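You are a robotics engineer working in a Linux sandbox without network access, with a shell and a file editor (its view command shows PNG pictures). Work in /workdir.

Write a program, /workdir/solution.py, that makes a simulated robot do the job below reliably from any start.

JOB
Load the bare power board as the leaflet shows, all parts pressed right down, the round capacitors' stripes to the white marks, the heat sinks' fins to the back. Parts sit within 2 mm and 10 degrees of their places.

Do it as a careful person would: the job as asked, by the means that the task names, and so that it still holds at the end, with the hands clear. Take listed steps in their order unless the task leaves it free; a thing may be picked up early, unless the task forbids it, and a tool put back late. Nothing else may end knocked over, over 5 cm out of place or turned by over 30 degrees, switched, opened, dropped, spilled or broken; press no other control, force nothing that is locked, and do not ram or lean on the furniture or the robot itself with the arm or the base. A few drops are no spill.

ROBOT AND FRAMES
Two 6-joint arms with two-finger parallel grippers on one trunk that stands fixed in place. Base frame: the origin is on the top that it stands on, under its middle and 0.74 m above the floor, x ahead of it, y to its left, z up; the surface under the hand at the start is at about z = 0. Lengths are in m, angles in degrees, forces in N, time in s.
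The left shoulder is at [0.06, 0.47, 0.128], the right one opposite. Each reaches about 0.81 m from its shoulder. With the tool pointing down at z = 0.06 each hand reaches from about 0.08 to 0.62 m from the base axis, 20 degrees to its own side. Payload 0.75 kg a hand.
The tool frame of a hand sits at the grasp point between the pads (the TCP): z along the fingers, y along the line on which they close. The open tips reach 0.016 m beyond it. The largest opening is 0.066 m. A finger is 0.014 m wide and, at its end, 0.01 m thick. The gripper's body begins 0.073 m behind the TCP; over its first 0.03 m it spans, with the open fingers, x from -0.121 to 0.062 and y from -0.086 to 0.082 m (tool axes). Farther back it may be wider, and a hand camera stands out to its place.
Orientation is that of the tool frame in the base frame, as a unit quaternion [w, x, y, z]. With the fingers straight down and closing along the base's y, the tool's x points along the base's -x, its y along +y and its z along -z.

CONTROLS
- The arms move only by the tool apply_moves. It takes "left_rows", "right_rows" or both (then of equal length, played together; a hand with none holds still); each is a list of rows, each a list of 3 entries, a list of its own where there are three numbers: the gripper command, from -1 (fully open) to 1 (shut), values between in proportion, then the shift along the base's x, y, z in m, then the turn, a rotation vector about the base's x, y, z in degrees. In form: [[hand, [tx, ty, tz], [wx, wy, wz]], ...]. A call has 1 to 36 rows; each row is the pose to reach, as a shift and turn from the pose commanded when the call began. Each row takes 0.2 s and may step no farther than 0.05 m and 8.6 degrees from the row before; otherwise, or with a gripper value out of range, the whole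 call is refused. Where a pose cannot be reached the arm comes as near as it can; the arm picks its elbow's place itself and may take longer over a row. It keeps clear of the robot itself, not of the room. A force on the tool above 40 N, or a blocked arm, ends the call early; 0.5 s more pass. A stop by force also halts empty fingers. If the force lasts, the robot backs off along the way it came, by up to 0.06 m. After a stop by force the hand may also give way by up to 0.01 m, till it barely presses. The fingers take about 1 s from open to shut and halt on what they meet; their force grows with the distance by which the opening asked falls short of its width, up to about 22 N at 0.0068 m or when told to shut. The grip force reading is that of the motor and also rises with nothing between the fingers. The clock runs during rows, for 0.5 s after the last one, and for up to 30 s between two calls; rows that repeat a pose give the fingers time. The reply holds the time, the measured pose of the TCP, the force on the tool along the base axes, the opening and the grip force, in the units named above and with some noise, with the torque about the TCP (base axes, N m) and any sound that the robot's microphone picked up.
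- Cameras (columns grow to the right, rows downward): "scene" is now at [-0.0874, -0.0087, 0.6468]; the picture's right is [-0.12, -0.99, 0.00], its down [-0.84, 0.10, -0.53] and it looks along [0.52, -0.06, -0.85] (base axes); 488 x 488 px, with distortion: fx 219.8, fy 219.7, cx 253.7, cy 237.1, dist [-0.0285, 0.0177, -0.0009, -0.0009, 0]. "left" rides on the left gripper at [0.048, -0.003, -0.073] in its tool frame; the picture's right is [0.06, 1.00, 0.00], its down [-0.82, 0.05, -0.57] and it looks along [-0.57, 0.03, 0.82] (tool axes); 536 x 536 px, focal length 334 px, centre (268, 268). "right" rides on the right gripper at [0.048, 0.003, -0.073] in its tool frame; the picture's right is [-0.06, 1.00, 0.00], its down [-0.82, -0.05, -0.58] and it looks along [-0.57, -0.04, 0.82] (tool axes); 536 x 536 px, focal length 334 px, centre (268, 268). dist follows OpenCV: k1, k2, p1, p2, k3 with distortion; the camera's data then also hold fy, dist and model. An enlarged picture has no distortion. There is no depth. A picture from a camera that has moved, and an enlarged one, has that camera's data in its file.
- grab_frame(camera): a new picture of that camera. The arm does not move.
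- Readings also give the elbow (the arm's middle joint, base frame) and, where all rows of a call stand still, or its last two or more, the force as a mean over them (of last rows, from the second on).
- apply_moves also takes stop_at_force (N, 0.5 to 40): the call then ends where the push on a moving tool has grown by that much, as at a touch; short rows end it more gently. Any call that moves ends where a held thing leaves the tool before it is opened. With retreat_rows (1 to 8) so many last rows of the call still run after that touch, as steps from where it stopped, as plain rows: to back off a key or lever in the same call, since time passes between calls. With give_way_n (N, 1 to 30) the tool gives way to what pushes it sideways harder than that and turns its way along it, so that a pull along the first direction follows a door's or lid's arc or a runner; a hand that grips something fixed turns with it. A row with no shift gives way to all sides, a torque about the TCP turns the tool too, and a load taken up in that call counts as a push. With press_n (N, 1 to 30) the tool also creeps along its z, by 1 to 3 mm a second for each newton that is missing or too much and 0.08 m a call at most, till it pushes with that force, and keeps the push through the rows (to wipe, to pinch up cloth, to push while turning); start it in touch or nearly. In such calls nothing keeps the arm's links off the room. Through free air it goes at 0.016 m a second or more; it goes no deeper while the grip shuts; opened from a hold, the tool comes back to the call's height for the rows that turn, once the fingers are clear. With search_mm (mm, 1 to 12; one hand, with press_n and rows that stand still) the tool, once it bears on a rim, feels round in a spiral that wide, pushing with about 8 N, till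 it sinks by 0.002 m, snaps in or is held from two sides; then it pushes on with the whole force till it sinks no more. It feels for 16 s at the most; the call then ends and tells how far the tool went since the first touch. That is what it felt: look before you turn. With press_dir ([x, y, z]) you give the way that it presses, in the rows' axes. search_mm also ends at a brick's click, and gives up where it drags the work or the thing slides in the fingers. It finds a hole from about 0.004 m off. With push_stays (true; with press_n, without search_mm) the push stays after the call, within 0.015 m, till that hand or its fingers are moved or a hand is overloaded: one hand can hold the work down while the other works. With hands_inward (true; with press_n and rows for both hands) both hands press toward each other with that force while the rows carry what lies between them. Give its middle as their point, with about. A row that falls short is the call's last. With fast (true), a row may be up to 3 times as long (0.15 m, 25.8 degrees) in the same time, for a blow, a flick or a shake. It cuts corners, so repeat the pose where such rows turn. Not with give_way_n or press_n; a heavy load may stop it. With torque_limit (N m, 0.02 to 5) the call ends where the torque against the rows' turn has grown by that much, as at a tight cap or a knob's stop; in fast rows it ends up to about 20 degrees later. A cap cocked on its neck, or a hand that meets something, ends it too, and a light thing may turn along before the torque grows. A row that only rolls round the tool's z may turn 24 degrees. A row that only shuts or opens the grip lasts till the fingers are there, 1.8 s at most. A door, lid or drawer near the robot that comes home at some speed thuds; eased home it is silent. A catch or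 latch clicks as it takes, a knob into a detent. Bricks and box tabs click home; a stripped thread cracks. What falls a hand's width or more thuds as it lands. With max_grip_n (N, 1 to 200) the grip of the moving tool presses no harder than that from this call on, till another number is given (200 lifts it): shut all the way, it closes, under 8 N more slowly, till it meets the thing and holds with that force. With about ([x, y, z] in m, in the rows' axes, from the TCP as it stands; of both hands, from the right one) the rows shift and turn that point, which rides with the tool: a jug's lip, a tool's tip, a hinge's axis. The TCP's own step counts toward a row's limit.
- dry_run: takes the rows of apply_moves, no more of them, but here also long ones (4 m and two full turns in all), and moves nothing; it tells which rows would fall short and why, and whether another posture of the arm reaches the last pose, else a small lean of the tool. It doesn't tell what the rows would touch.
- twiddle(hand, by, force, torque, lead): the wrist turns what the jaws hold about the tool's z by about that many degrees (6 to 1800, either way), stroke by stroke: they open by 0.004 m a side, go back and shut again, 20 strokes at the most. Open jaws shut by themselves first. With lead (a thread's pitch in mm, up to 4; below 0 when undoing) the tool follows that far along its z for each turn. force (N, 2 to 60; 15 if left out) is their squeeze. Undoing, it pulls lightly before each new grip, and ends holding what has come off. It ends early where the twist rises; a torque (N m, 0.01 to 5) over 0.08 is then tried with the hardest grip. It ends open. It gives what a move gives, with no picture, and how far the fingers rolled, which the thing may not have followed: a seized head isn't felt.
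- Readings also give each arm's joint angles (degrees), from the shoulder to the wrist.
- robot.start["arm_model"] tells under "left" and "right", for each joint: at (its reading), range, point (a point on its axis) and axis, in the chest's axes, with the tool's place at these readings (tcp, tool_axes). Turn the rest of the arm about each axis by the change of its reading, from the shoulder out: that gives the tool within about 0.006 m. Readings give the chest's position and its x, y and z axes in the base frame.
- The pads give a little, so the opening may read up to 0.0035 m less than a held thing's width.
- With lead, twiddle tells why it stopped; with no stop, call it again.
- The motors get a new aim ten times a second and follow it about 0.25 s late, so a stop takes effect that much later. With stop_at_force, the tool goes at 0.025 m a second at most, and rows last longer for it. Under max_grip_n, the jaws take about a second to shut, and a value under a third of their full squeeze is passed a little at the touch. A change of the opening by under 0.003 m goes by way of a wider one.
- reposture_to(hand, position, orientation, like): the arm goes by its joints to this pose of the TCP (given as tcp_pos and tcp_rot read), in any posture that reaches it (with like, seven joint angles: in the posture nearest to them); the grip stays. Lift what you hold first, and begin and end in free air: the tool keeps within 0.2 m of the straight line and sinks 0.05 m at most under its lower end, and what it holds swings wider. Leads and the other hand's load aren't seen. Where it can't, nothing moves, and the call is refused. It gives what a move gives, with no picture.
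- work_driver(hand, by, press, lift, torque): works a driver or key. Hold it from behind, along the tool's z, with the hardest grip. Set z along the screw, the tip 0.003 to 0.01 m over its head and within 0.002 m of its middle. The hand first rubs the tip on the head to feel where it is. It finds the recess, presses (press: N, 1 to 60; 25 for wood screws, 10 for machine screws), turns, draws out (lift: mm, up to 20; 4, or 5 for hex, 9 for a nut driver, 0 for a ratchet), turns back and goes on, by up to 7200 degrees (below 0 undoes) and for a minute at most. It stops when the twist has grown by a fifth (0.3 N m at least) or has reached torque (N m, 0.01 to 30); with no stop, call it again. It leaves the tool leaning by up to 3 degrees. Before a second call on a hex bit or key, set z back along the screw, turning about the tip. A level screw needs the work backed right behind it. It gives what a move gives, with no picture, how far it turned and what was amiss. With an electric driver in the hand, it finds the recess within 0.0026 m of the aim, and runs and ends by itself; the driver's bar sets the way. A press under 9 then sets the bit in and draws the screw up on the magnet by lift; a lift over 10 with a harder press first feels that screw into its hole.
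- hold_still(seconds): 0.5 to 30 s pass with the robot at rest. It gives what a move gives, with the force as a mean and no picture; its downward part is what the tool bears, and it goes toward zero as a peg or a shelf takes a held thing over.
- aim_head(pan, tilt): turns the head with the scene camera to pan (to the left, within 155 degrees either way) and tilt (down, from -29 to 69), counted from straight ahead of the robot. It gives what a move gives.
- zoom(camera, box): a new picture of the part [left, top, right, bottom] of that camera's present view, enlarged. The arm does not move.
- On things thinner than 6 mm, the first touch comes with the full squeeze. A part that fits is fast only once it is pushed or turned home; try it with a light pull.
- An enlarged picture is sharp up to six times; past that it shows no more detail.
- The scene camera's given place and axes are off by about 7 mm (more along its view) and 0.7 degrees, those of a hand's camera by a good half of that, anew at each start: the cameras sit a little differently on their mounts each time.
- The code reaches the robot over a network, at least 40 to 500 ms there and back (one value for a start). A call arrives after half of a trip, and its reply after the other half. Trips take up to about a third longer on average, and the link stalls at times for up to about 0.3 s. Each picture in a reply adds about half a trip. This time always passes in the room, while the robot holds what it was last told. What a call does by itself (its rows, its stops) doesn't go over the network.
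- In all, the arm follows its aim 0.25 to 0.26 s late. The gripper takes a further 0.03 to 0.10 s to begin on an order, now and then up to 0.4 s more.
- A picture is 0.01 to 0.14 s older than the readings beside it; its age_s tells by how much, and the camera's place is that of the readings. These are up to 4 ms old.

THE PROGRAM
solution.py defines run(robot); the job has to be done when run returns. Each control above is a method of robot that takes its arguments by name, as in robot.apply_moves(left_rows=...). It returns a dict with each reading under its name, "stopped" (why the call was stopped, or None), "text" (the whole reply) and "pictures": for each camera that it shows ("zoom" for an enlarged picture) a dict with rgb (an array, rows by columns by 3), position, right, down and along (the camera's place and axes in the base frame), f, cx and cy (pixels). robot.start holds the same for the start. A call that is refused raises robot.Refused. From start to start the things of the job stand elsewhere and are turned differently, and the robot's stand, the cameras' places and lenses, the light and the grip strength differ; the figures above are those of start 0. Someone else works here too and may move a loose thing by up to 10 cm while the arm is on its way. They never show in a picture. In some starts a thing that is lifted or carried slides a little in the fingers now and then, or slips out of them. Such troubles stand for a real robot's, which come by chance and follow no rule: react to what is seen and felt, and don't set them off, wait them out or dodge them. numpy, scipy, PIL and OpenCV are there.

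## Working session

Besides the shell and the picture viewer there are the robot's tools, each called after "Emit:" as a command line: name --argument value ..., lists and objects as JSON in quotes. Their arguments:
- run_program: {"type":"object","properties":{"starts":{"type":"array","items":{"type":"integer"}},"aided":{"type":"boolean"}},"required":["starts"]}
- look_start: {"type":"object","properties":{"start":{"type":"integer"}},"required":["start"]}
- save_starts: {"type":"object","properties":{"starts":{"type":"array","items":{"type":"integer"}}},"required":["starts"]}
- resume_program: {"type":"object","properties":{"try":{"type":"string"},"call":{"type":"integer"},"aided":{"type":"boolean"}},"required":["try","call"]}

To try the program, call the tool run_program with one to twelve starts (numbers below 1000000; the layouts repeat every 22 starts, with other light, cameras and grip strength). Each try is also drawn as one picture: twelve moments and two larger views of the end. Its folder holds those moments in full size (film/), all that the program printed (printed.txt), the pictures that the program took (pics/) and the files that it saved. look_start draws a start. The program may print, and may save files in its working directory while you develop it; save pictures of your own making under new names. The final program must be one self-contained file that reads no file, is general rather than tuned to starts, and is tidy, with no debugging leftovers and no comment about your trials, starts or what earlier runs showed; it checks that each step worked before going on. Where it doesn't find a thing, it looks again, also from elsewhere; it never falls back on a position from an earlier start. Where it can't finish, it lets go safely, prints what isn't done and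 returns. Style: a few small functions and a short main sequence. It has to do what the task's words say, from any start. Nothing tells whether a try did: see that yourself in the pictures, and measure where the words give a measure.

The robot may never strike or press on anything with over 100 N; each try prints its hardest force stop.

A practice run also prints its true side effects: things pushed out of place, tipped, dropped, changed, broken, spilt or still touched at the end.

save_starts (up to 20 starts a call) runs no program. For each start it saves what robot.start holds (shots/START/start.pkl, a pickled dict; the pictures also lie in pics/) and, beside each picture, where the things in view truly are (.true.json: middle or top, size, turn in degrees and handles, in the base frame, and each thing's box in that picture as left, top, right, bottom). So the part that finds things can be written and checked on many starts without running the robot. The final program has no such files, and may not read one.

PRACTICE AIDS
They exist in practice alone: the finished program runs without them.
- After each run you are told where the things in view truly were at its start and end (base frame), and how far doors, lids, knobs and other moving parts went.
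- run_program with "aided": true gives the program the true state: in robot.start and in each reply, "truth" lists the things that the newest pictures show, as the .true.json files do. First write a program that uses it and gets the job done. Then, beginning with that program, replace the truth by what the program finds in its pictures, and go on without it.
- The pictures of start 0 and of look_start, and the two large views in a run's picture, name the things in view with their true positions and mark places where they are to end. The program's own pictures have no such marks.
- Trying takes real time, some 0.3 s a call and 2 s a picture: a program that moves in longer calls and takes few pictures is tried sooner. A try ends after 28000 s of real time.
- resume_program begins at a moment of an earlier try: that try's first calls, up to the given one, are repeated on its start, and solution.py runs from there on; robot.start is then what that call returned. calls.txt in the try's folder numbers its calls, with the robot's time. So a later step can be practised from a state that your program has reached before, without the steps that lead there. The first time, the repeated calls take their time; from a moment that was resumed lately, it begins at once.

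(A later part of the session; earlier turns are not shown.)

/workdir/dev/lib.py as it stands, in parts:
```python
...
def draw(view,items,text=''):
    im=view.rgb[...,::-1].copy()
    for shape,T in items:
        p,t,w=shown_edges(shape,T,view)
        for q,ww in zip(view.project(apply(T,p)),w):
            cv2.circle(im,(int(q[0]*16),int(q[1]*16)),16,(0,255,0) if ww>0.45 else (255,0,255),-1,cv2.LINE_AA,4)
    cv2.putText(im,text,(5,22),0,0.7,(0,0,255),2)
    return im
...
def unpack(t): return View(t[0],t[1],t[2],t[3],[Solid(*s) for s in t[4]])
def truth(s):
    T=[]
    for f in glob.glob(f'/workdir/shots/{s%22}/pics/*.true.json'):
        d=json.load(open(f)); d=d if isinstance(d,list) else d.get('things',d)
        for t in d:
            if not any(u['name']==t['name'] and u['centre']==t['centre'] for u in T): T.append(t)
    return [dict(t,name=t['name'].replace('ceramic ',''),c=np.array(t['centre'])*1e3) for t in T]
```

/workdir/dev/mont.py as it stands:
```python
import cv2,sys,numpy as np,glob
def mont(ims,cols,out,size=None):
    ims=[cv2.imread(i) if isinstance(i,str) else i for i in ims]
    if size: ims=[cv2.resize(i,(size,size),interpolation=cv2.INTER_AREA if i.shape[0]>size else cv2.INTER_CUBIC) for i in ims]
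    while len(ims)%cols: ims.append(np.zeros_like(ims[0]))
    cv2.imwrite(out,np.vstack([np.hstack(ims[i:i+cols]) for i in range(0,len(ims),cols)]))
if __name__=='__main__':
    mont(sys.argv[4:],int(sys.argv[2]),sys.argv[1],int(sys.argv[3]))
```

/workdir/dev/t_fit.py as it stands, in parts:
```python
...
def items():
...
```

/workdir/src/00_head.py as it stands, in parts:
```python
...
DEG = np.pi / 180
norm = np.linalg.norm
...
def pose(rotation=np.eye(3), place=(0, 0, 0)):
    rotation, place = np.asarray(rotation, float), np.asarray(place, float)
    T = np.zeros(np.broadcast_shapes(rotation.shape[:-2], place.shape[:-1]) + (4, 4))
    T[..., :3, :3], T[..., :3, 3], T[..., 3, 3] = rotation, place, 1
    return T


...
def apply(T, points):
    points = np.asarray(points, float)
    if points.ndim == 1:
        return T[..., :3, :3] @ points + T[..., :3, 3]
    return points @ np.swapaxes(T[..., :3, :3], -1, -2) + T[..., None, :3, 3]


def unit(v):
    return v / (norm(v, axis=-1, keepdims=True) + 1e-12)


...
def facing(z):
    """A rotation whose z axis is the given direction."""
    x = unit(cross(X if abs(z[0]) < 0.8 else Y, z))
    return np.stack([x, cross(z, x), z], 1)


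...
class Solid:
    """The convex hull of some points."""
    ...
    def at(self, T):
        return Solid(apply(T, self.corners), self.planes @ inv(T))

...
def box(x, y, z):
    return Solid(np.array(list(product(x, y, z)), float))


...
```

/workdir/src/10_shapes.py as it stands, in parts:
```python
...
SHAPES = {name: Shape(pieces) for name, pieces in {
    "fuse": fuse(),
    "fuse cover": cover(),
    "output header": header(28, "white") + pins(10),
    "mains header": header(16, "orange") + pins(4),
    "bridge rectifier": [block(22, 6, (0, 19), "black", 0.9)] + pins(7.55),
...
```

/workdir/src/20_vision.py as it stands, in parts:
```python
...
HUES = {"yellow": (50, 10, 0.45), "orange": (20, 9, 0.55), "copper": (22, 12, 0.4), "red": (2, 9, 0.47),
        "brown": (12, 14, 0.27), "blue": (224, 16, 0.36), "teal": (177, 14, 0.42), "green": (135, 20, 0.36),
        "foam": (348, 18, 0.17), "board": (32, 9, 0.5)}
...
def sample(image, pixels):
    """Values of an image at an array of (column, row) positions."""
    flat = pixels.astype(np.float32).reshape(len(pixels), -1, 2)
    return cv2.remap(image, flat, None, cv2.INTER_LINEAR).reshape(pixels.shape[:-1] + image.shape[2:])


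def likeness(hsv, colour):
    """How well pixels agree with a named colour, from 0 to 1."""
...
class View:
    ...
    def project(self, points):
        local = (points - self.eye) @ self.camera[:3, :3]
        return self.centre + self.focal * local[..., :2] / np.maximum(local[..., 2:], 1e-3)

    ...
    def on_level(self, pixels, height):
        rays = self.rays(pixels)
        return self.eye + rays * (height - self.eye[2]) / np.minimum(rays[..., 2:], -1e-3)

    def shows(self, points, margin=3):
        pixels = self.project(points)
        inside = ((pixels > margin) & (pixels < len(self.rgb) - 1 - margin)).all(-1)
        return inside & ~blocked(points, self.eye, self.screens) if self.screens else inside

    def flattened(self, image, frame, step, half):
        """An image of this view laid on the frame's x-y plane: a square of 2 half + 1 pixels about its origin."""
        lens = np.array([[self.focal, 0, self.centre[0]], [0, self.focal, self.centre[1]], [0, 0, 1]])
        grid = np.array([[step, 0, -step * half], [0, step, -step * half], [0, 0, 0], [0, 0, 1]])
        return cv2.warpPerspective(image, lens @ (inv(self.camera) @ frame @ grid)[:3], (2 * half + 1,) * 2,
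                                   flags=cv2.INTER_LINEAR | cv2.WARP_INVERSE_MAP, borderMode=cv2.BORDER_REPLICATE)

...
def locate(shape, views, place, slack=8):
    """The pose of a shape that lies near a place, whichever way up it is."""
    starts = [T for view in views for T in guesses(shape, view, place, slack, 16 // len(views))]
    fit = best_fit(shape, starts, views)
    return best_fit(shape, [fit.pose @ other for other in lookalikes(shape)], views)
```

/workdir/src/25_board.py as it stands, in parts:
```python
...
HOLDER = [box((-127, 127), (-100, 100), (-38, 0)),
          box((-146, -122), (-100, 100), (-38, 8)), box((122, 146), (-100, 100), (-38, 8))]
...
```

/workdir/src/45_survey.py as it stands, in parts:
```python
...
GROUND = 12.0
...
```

View /tmp/a.png

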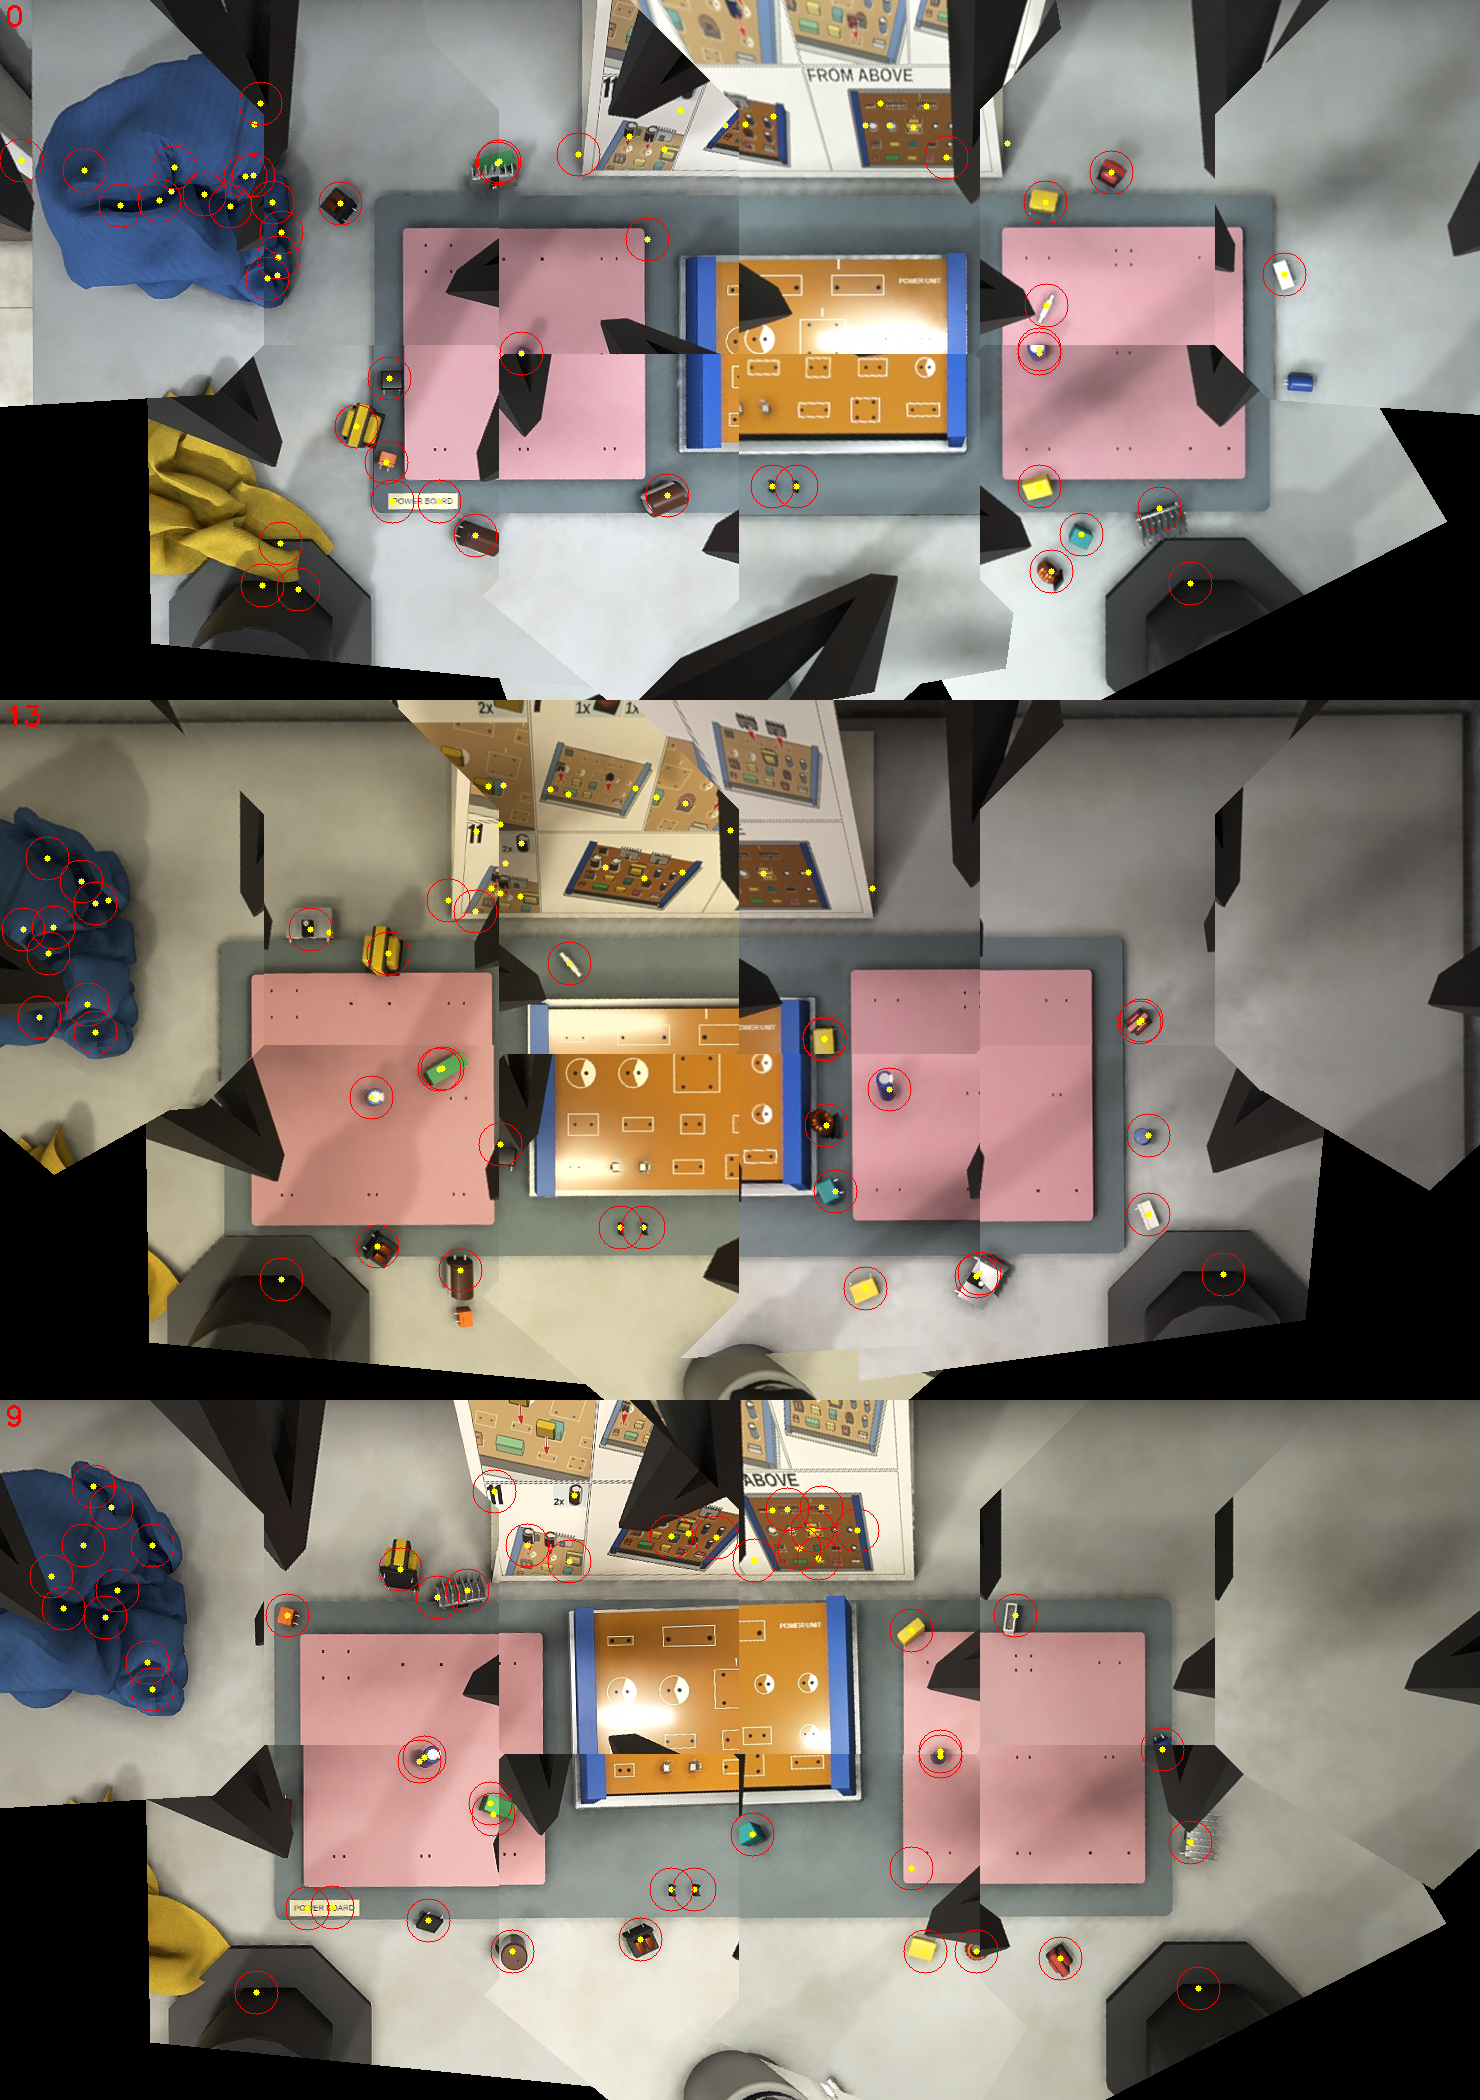

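```bash
cd /workdir/dev && cat > t_cls.py <<'E'
from lib import *
def tints(view,spot):
    hsv=view.flattened(view.hsv,pose(facing(unit(spot-view.eye)),spot),1,24)
    return {c:likeness(hsv,c).sum() for c in HUES}
out=[]
for s in map(int,sys.argv[2:]):
    board,L=pickle.load(open(f'../runs/010_start{s}/survey.pkl','rb')); TT=truth(s); tb=[t for t in TT if 'board' in t['name']][0]; off=board[:3,3]-tb['c']; off[2]=0; done=[]
    for c,v,sp,zs in L:
        for p,z in zs:
            if any(norm(p-d)<20 for d in done) or (p[1]>470 and p[0]>400) or p[0]>board[0,3]+175 and abs(p[1]-board[1,3])<210 or norm(abs(p[:2])-(60,470))<110: continue
            done.append(p); z=unpack(z); tn=tints(z,p)
            near=[t for t in TT if norm(z.on_level(z.project(t['c']+off),GROUND)-p)<28]
            res=[]
            for n,sh in SHAPES.items():
                hues=[c for c in sh.colours if c in HUES]
                if hues and tn[hues[0]]<25: continue
                t=time.process_time(); f=locate(sh,[z],p,14); res.append((f.score,f.share,n,f.pose,time.process_time()-t))
            res.sort(key=lambda r:-r[0])
            out.append((s,p,(z.rgb,z.focal,z.centre,z.camera,[]),[(t['name'],t['tilt'],t['c']+off) for t in near],res,tn))
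pickle.dump(out,open(sys.argv[1],'wb'))
E
(python3 t_cls.py /tmp/c1.pkl 0 3 6 7 > /tmp/c1.txt 2>&1 &); cat > t_fix.py <<'E'
from lib import *
A=[]
for s,ids in((13,(1,2,6,7)),(0,(1,6,4,9))):
    board,L=pickle.load(open(f'../runs/010_start{s}/survey.pkl','rb'))
    cx,cy=board[:2,3]
    lea=Solid(np.array([(cx+x,cy+y,z) for y in(-210,210) for x,z in((177,0),(177+125,268),(177+125,0))],float))
    oc=lambda r,z0,z1,y:Solid(np.array([(60+r/np.cos(np.pi/8)*np.cos(a),y+r/np.cos(np.pi/8)*np.sin(a),z) for a in (np.arange(8)+.5)*np.pi/4 for z in(z0,z1)]))
    S=[lea]+[oc(102,0,20,y) for y in(-470,470)]+[oc(58,20,75,y) for y in(-470,470)]+[box((cx-125,cx+125),(cy+y-120,cy+y+120),(7,15)) for y in(-300,300)]+[box((cx-160,cx+160),(cy-450,cy+450),(0,7))]+[h.at(board) for h in HOLDER]
    for i in ids:
        v=unpack(L[i][1]); im=v.rgb[...,::-1].copy()
        for so in S:
            for a in range(len(so.corners)):
                for b in range(a):
                    m=(so.corners[a]+so.corners[b])/2
                    if (abs(so.planes[:,:3]@m+so.planes[:,3])<0.05).sum()>=2:
                        for q in v.project(np.linspace(so.corners[a],so.corners[b],40)):
                            if abs(q).max()<1000: cv2.circle(im,(int(q[0]*16),int(q[1]*16)),12,(0,255,0),-1,cv2.LINE_AA,4)
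        A.append(im)
mont(A,4,'/tmp/a.png',500)
E
python3 t_fix.py; (python3 t_cls.py /tmp/c2.pkl 9 12 13 18 > /tmp/c2.txt 2>&1 &)
```

```text
(no output)
```

View /tmp/a.png

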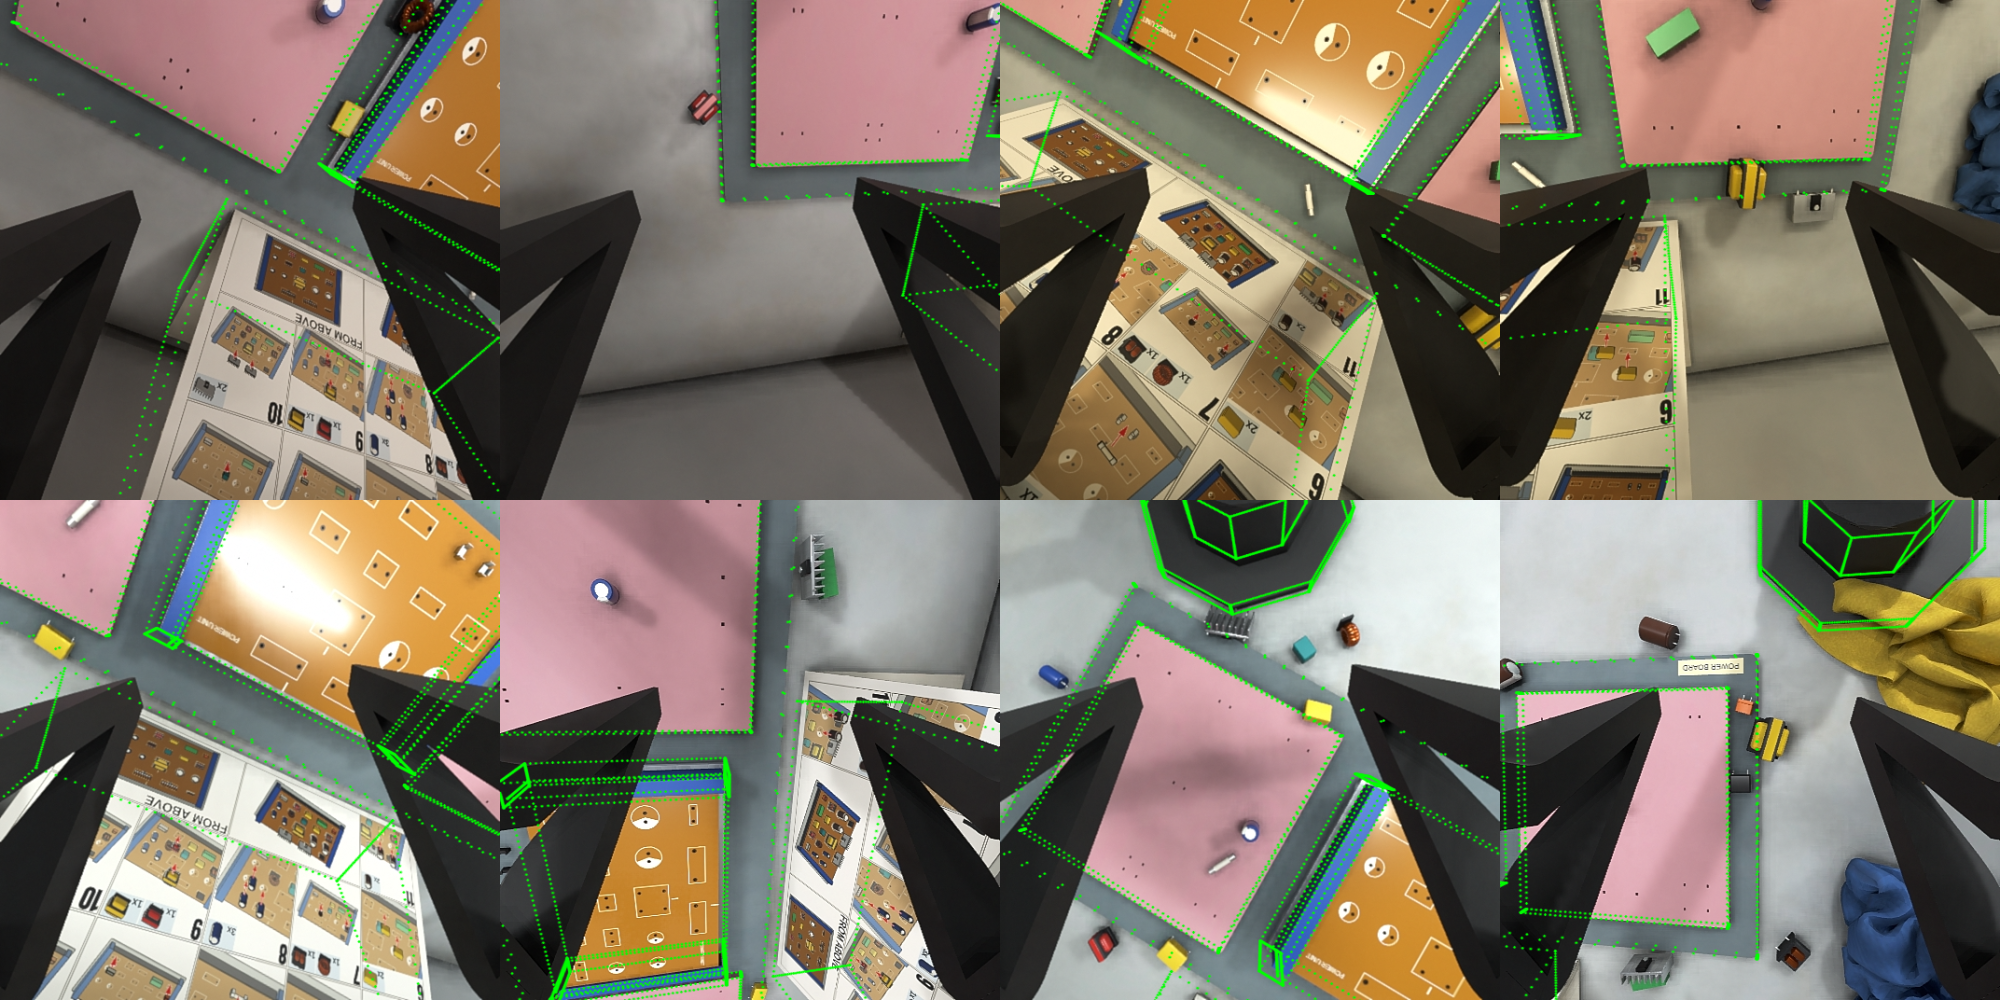

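```bash
cd /workdir/dev && cat > t_lea.py <<'E'
from lib import *
A=[]
for s,(cx,cy) in((13,(300,65)),(0,(350,-85)),(9,(350,15)),(7,(350,115)),(6,(350,-185)),(18,(350,115))):
    board,L=pickle.load(open(f'../runs/010_start{s}/survey.pkl','rb')); tb=[t for t in truth(s) if 'board' in t['name']][0]; off=board[:3,3]-tb['c']
    lean=25*DEG; F=pose(np.array([[0,-1,0],[-np.sin(lean),0,-np.cos(lean)],[np.cos(lean),0,-np.sin(lean)]]).T,(cx+177+off[0],cy+off[1],0))
    u,w=np.meshgrid(np.arange(-300,300,1.),np.arange(-200,30,1.)); G=apply(F,np.stack([u,w,0*u],-1).reshape(-1,3))
    ims=[]
    for c,v,sp,zs in L:
        v=unpack(v); m=v.shows(G[::7]); 
        im=sample(v.rgb,v.project(G).reshape(*u.shape,2)); mm=np.repeat(m,7)[:len(G)].reshape(u.shape); im[~mm]=0; ims.append((mm.mean(),im[...,::-1].copy()))
    ims.sort(key=lambda a:-a[0])
    row=np.concatenate([i for _,i in ims[:3]],1)
    for k in range(3):
        cv2.line(row,(k*600+90,200),(k*600+510,200),(0,255,0),1)
    cv2.putText(row,str(s),(5,25),0,.9,(0,0,255),2); A.append(row)
cv2.imwrite('/tmp/a.png',np.concatenate(A))
E
python3 t_lea.py; sleep 420; ls -la /tmp/c?.pkl; cat /tmp/c?.txt
```

```text
ls: cannot access '/tmp/c?.pkl': No such file or directory
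```

View /tmp/a.png

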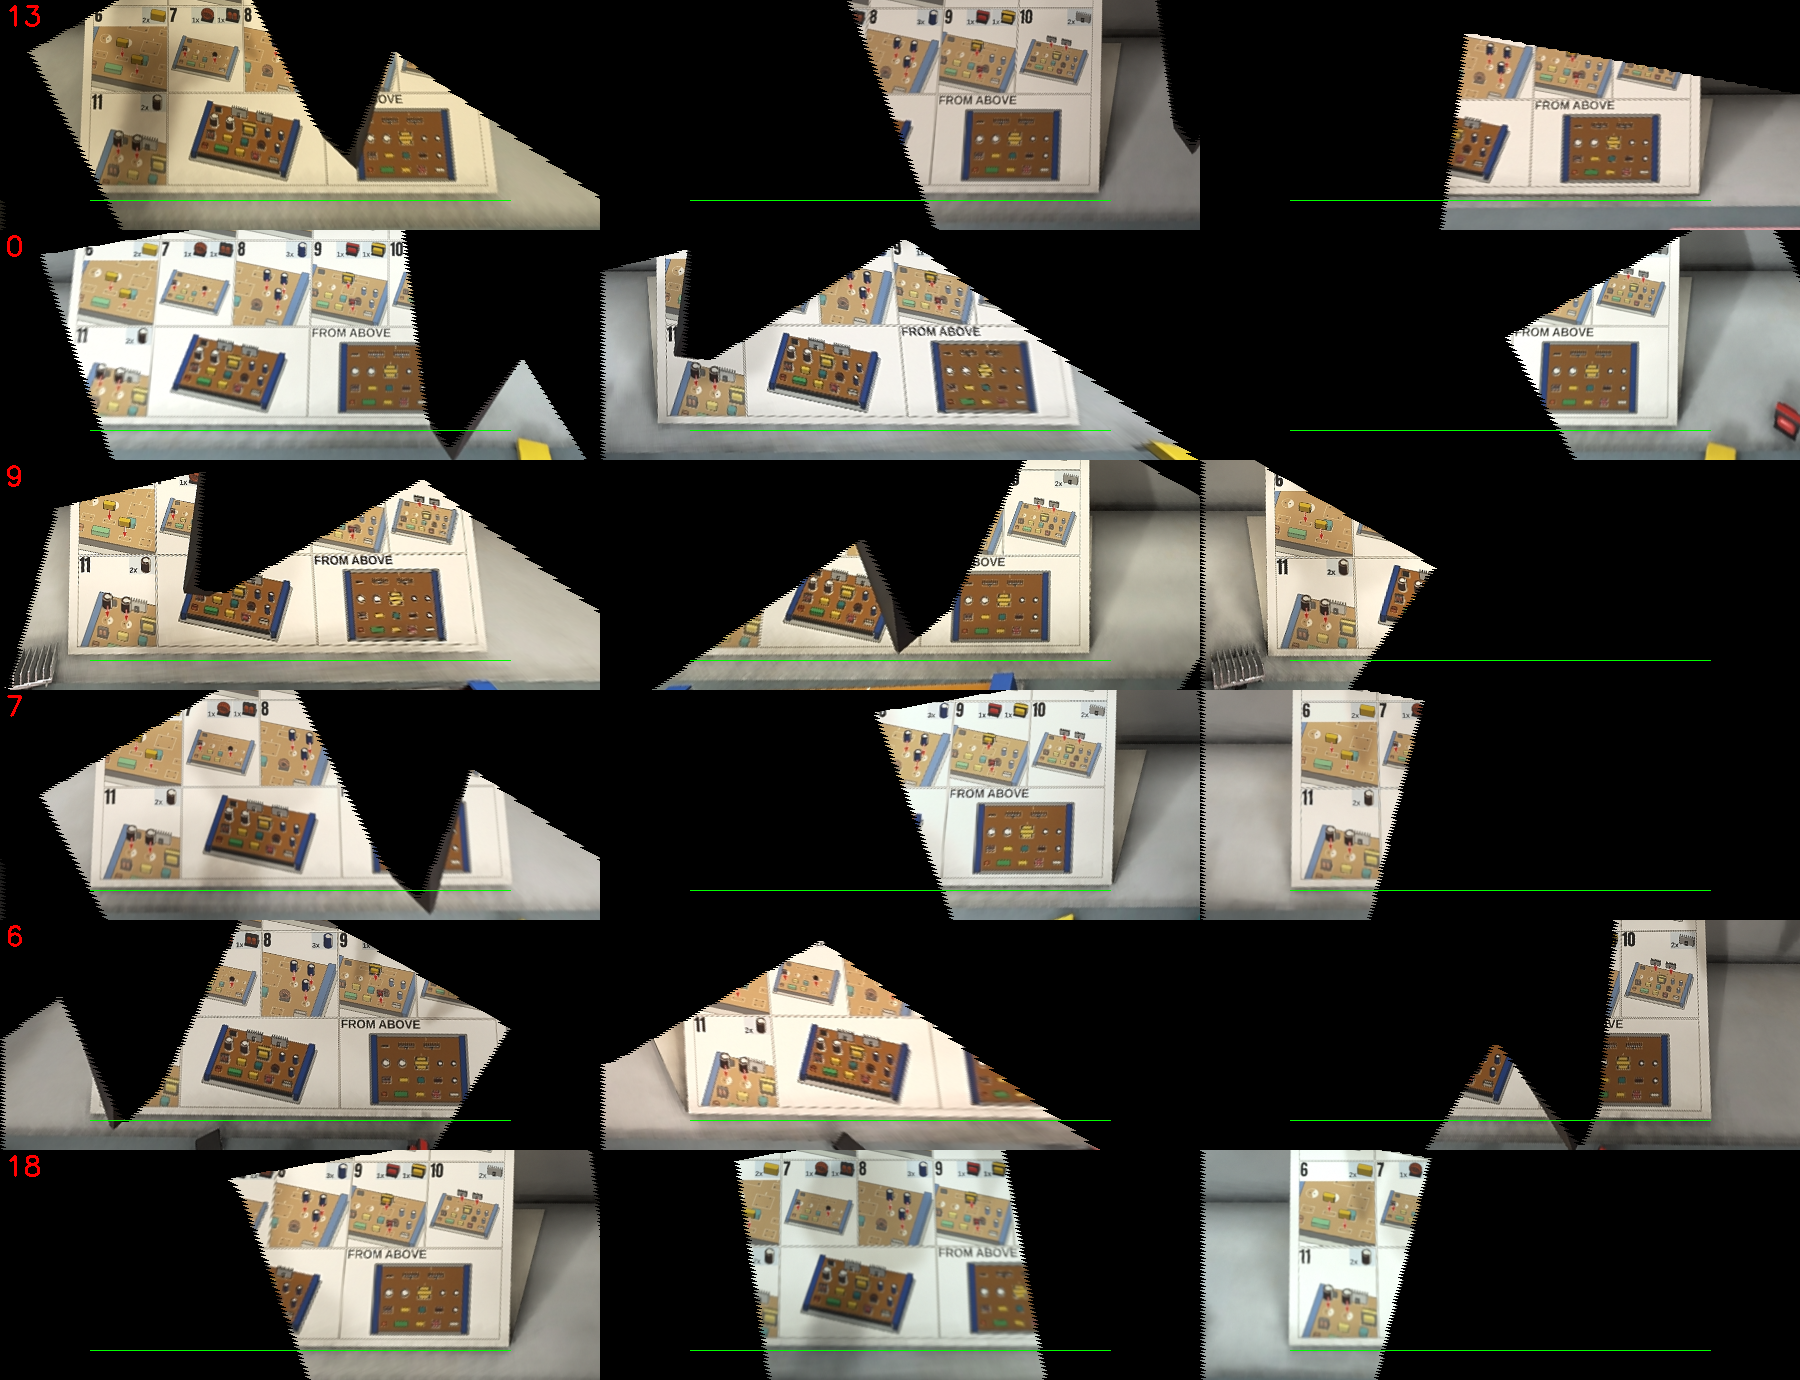

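```bash
cd /workdir/dev; while pgrep -f t_cls.py >/dev/null; do sleep 5; done; cat /tmp/c?.txt; cat > t_cls2.py <<'E'
from lib import *
out=pickle.load(open('/tmp/c1.pkl','rb'))+pickle.load(open('/tmp/c2.pkl','rb')); A=[]; good={}; rival={}
for s,p,z,near,res,tn in out:
    sc,sh,n,T,_=res[0]; tilt=np.degrees(np.arccos(T[2,2])); mid=apply(T,SHAPES[n].middle)
    ok=any(n==a and (abs(tilt-b)<14 or n=='fuse') for a,b,c in near)
    if ok: good.setdefault(n,[]).append((sc,sh,res[1][0],min(norm(apply(T,(SHAPES[n].corners.min(0)+SHAPES[n].corners.max(0))/2)-c) for a,b,c in near)))
    else: A.append(draw(unpack(z),[(SHAPES[n],T)],f"{s} {n[:12]} {sc:.0f} {sh:.2f} t{tilt:.0f} z{mid[2]:.0f}|"+' '.join(f'{a[:6]}{b}' for a,b,c in near)))
for n,g in good.items(): g=np.array(g); print(n,len(g),'score',np.sort(g[:,0])[:3],'share',np.sort(g[:,1])[:3],'lead',np.sort(g[:,0]-g[:,2])[:3],'err',np.median(g[:,3]).round(1),g[:,3].max().round(1))
print(len(out),len(A),np.mean([r[4] for o in out for r in o[4]]))
for j in range(0,len(A),48): mont(A[j:j+48],8,f'/tmp/p{j//48}.png',250)
E
python3 t_cls2.py
```

```text
mains capacitor 15 score [57.6  60.14 62.23] share [0.71 0.75 0.76] lead [39.99 44.09 50.13] err 3.4 11.5
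standby transformer 8 score [49.44 49.94 51.46] share [0.58 0.59 0.61] lead [16.99 23.59 31.51] err 2.7 8.5
output capacitor 21 score [27.73 35.95 41.18] share [0.72 0.72 0.74] lead [22.36 30.81 41.07] err 7.6 15.7
output header 7 score [51.63 54.11 63.24] share [0.72 0.73 0.74] lead [28.68 29.95 31.87] err 3.0 5.2
ring choke 5 score [39.63 54.49 57.79] share [0.5  0.62 0.64] lead [18.99 28.87 30.79] err 3.8 8.6
relay 6 score [44.03 58.24 61.  ] share [0.75 0.76 0.77] lead [36.06 50.23 55.32] err 6.5 9.3
heat sink 17 score [38.91 43.91 45.23] share [0.49 0.49 0.54] lead [ 2.09 10.91 28.98] err 3.2 22.0
line choke 6 score [ 78.69  88.26 123.74] share [0.68 0.74 0.77] lead [ 50.87  69.17 103.56] err 3.2 8.1
main transformer 6 score [101.9  120.02 126.16] share [0.61 0.62 0.69] lead [63.79 67.33 96.14] err 3.7 4.0
mains header 7 score [22.55 50.63 59.14] share [0.53 0.67 0.71] lead [10.3  37.88 43.14] err 2.9 6.1
bridge rectifier 7 score [38.35 45.26 48.08] share [0.71 0.73 0.77] lead [16.49 28.53 33.99] err 3.1 4.5
reservoir capacitor 4 score [ 34.89  64.25 121.23] share [0.53 0.75 0.8 ] lead [ 25.93  65.39 109.97] err 5.6 13.4
fuse 1 score [29.48] share [0.69] lead [15.01] err 3.6 3.6
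fuse cover 1 score [42.46] share [0.8] lead [20.46] err 6.0 6.0
210 99 1.1255044996946812
```

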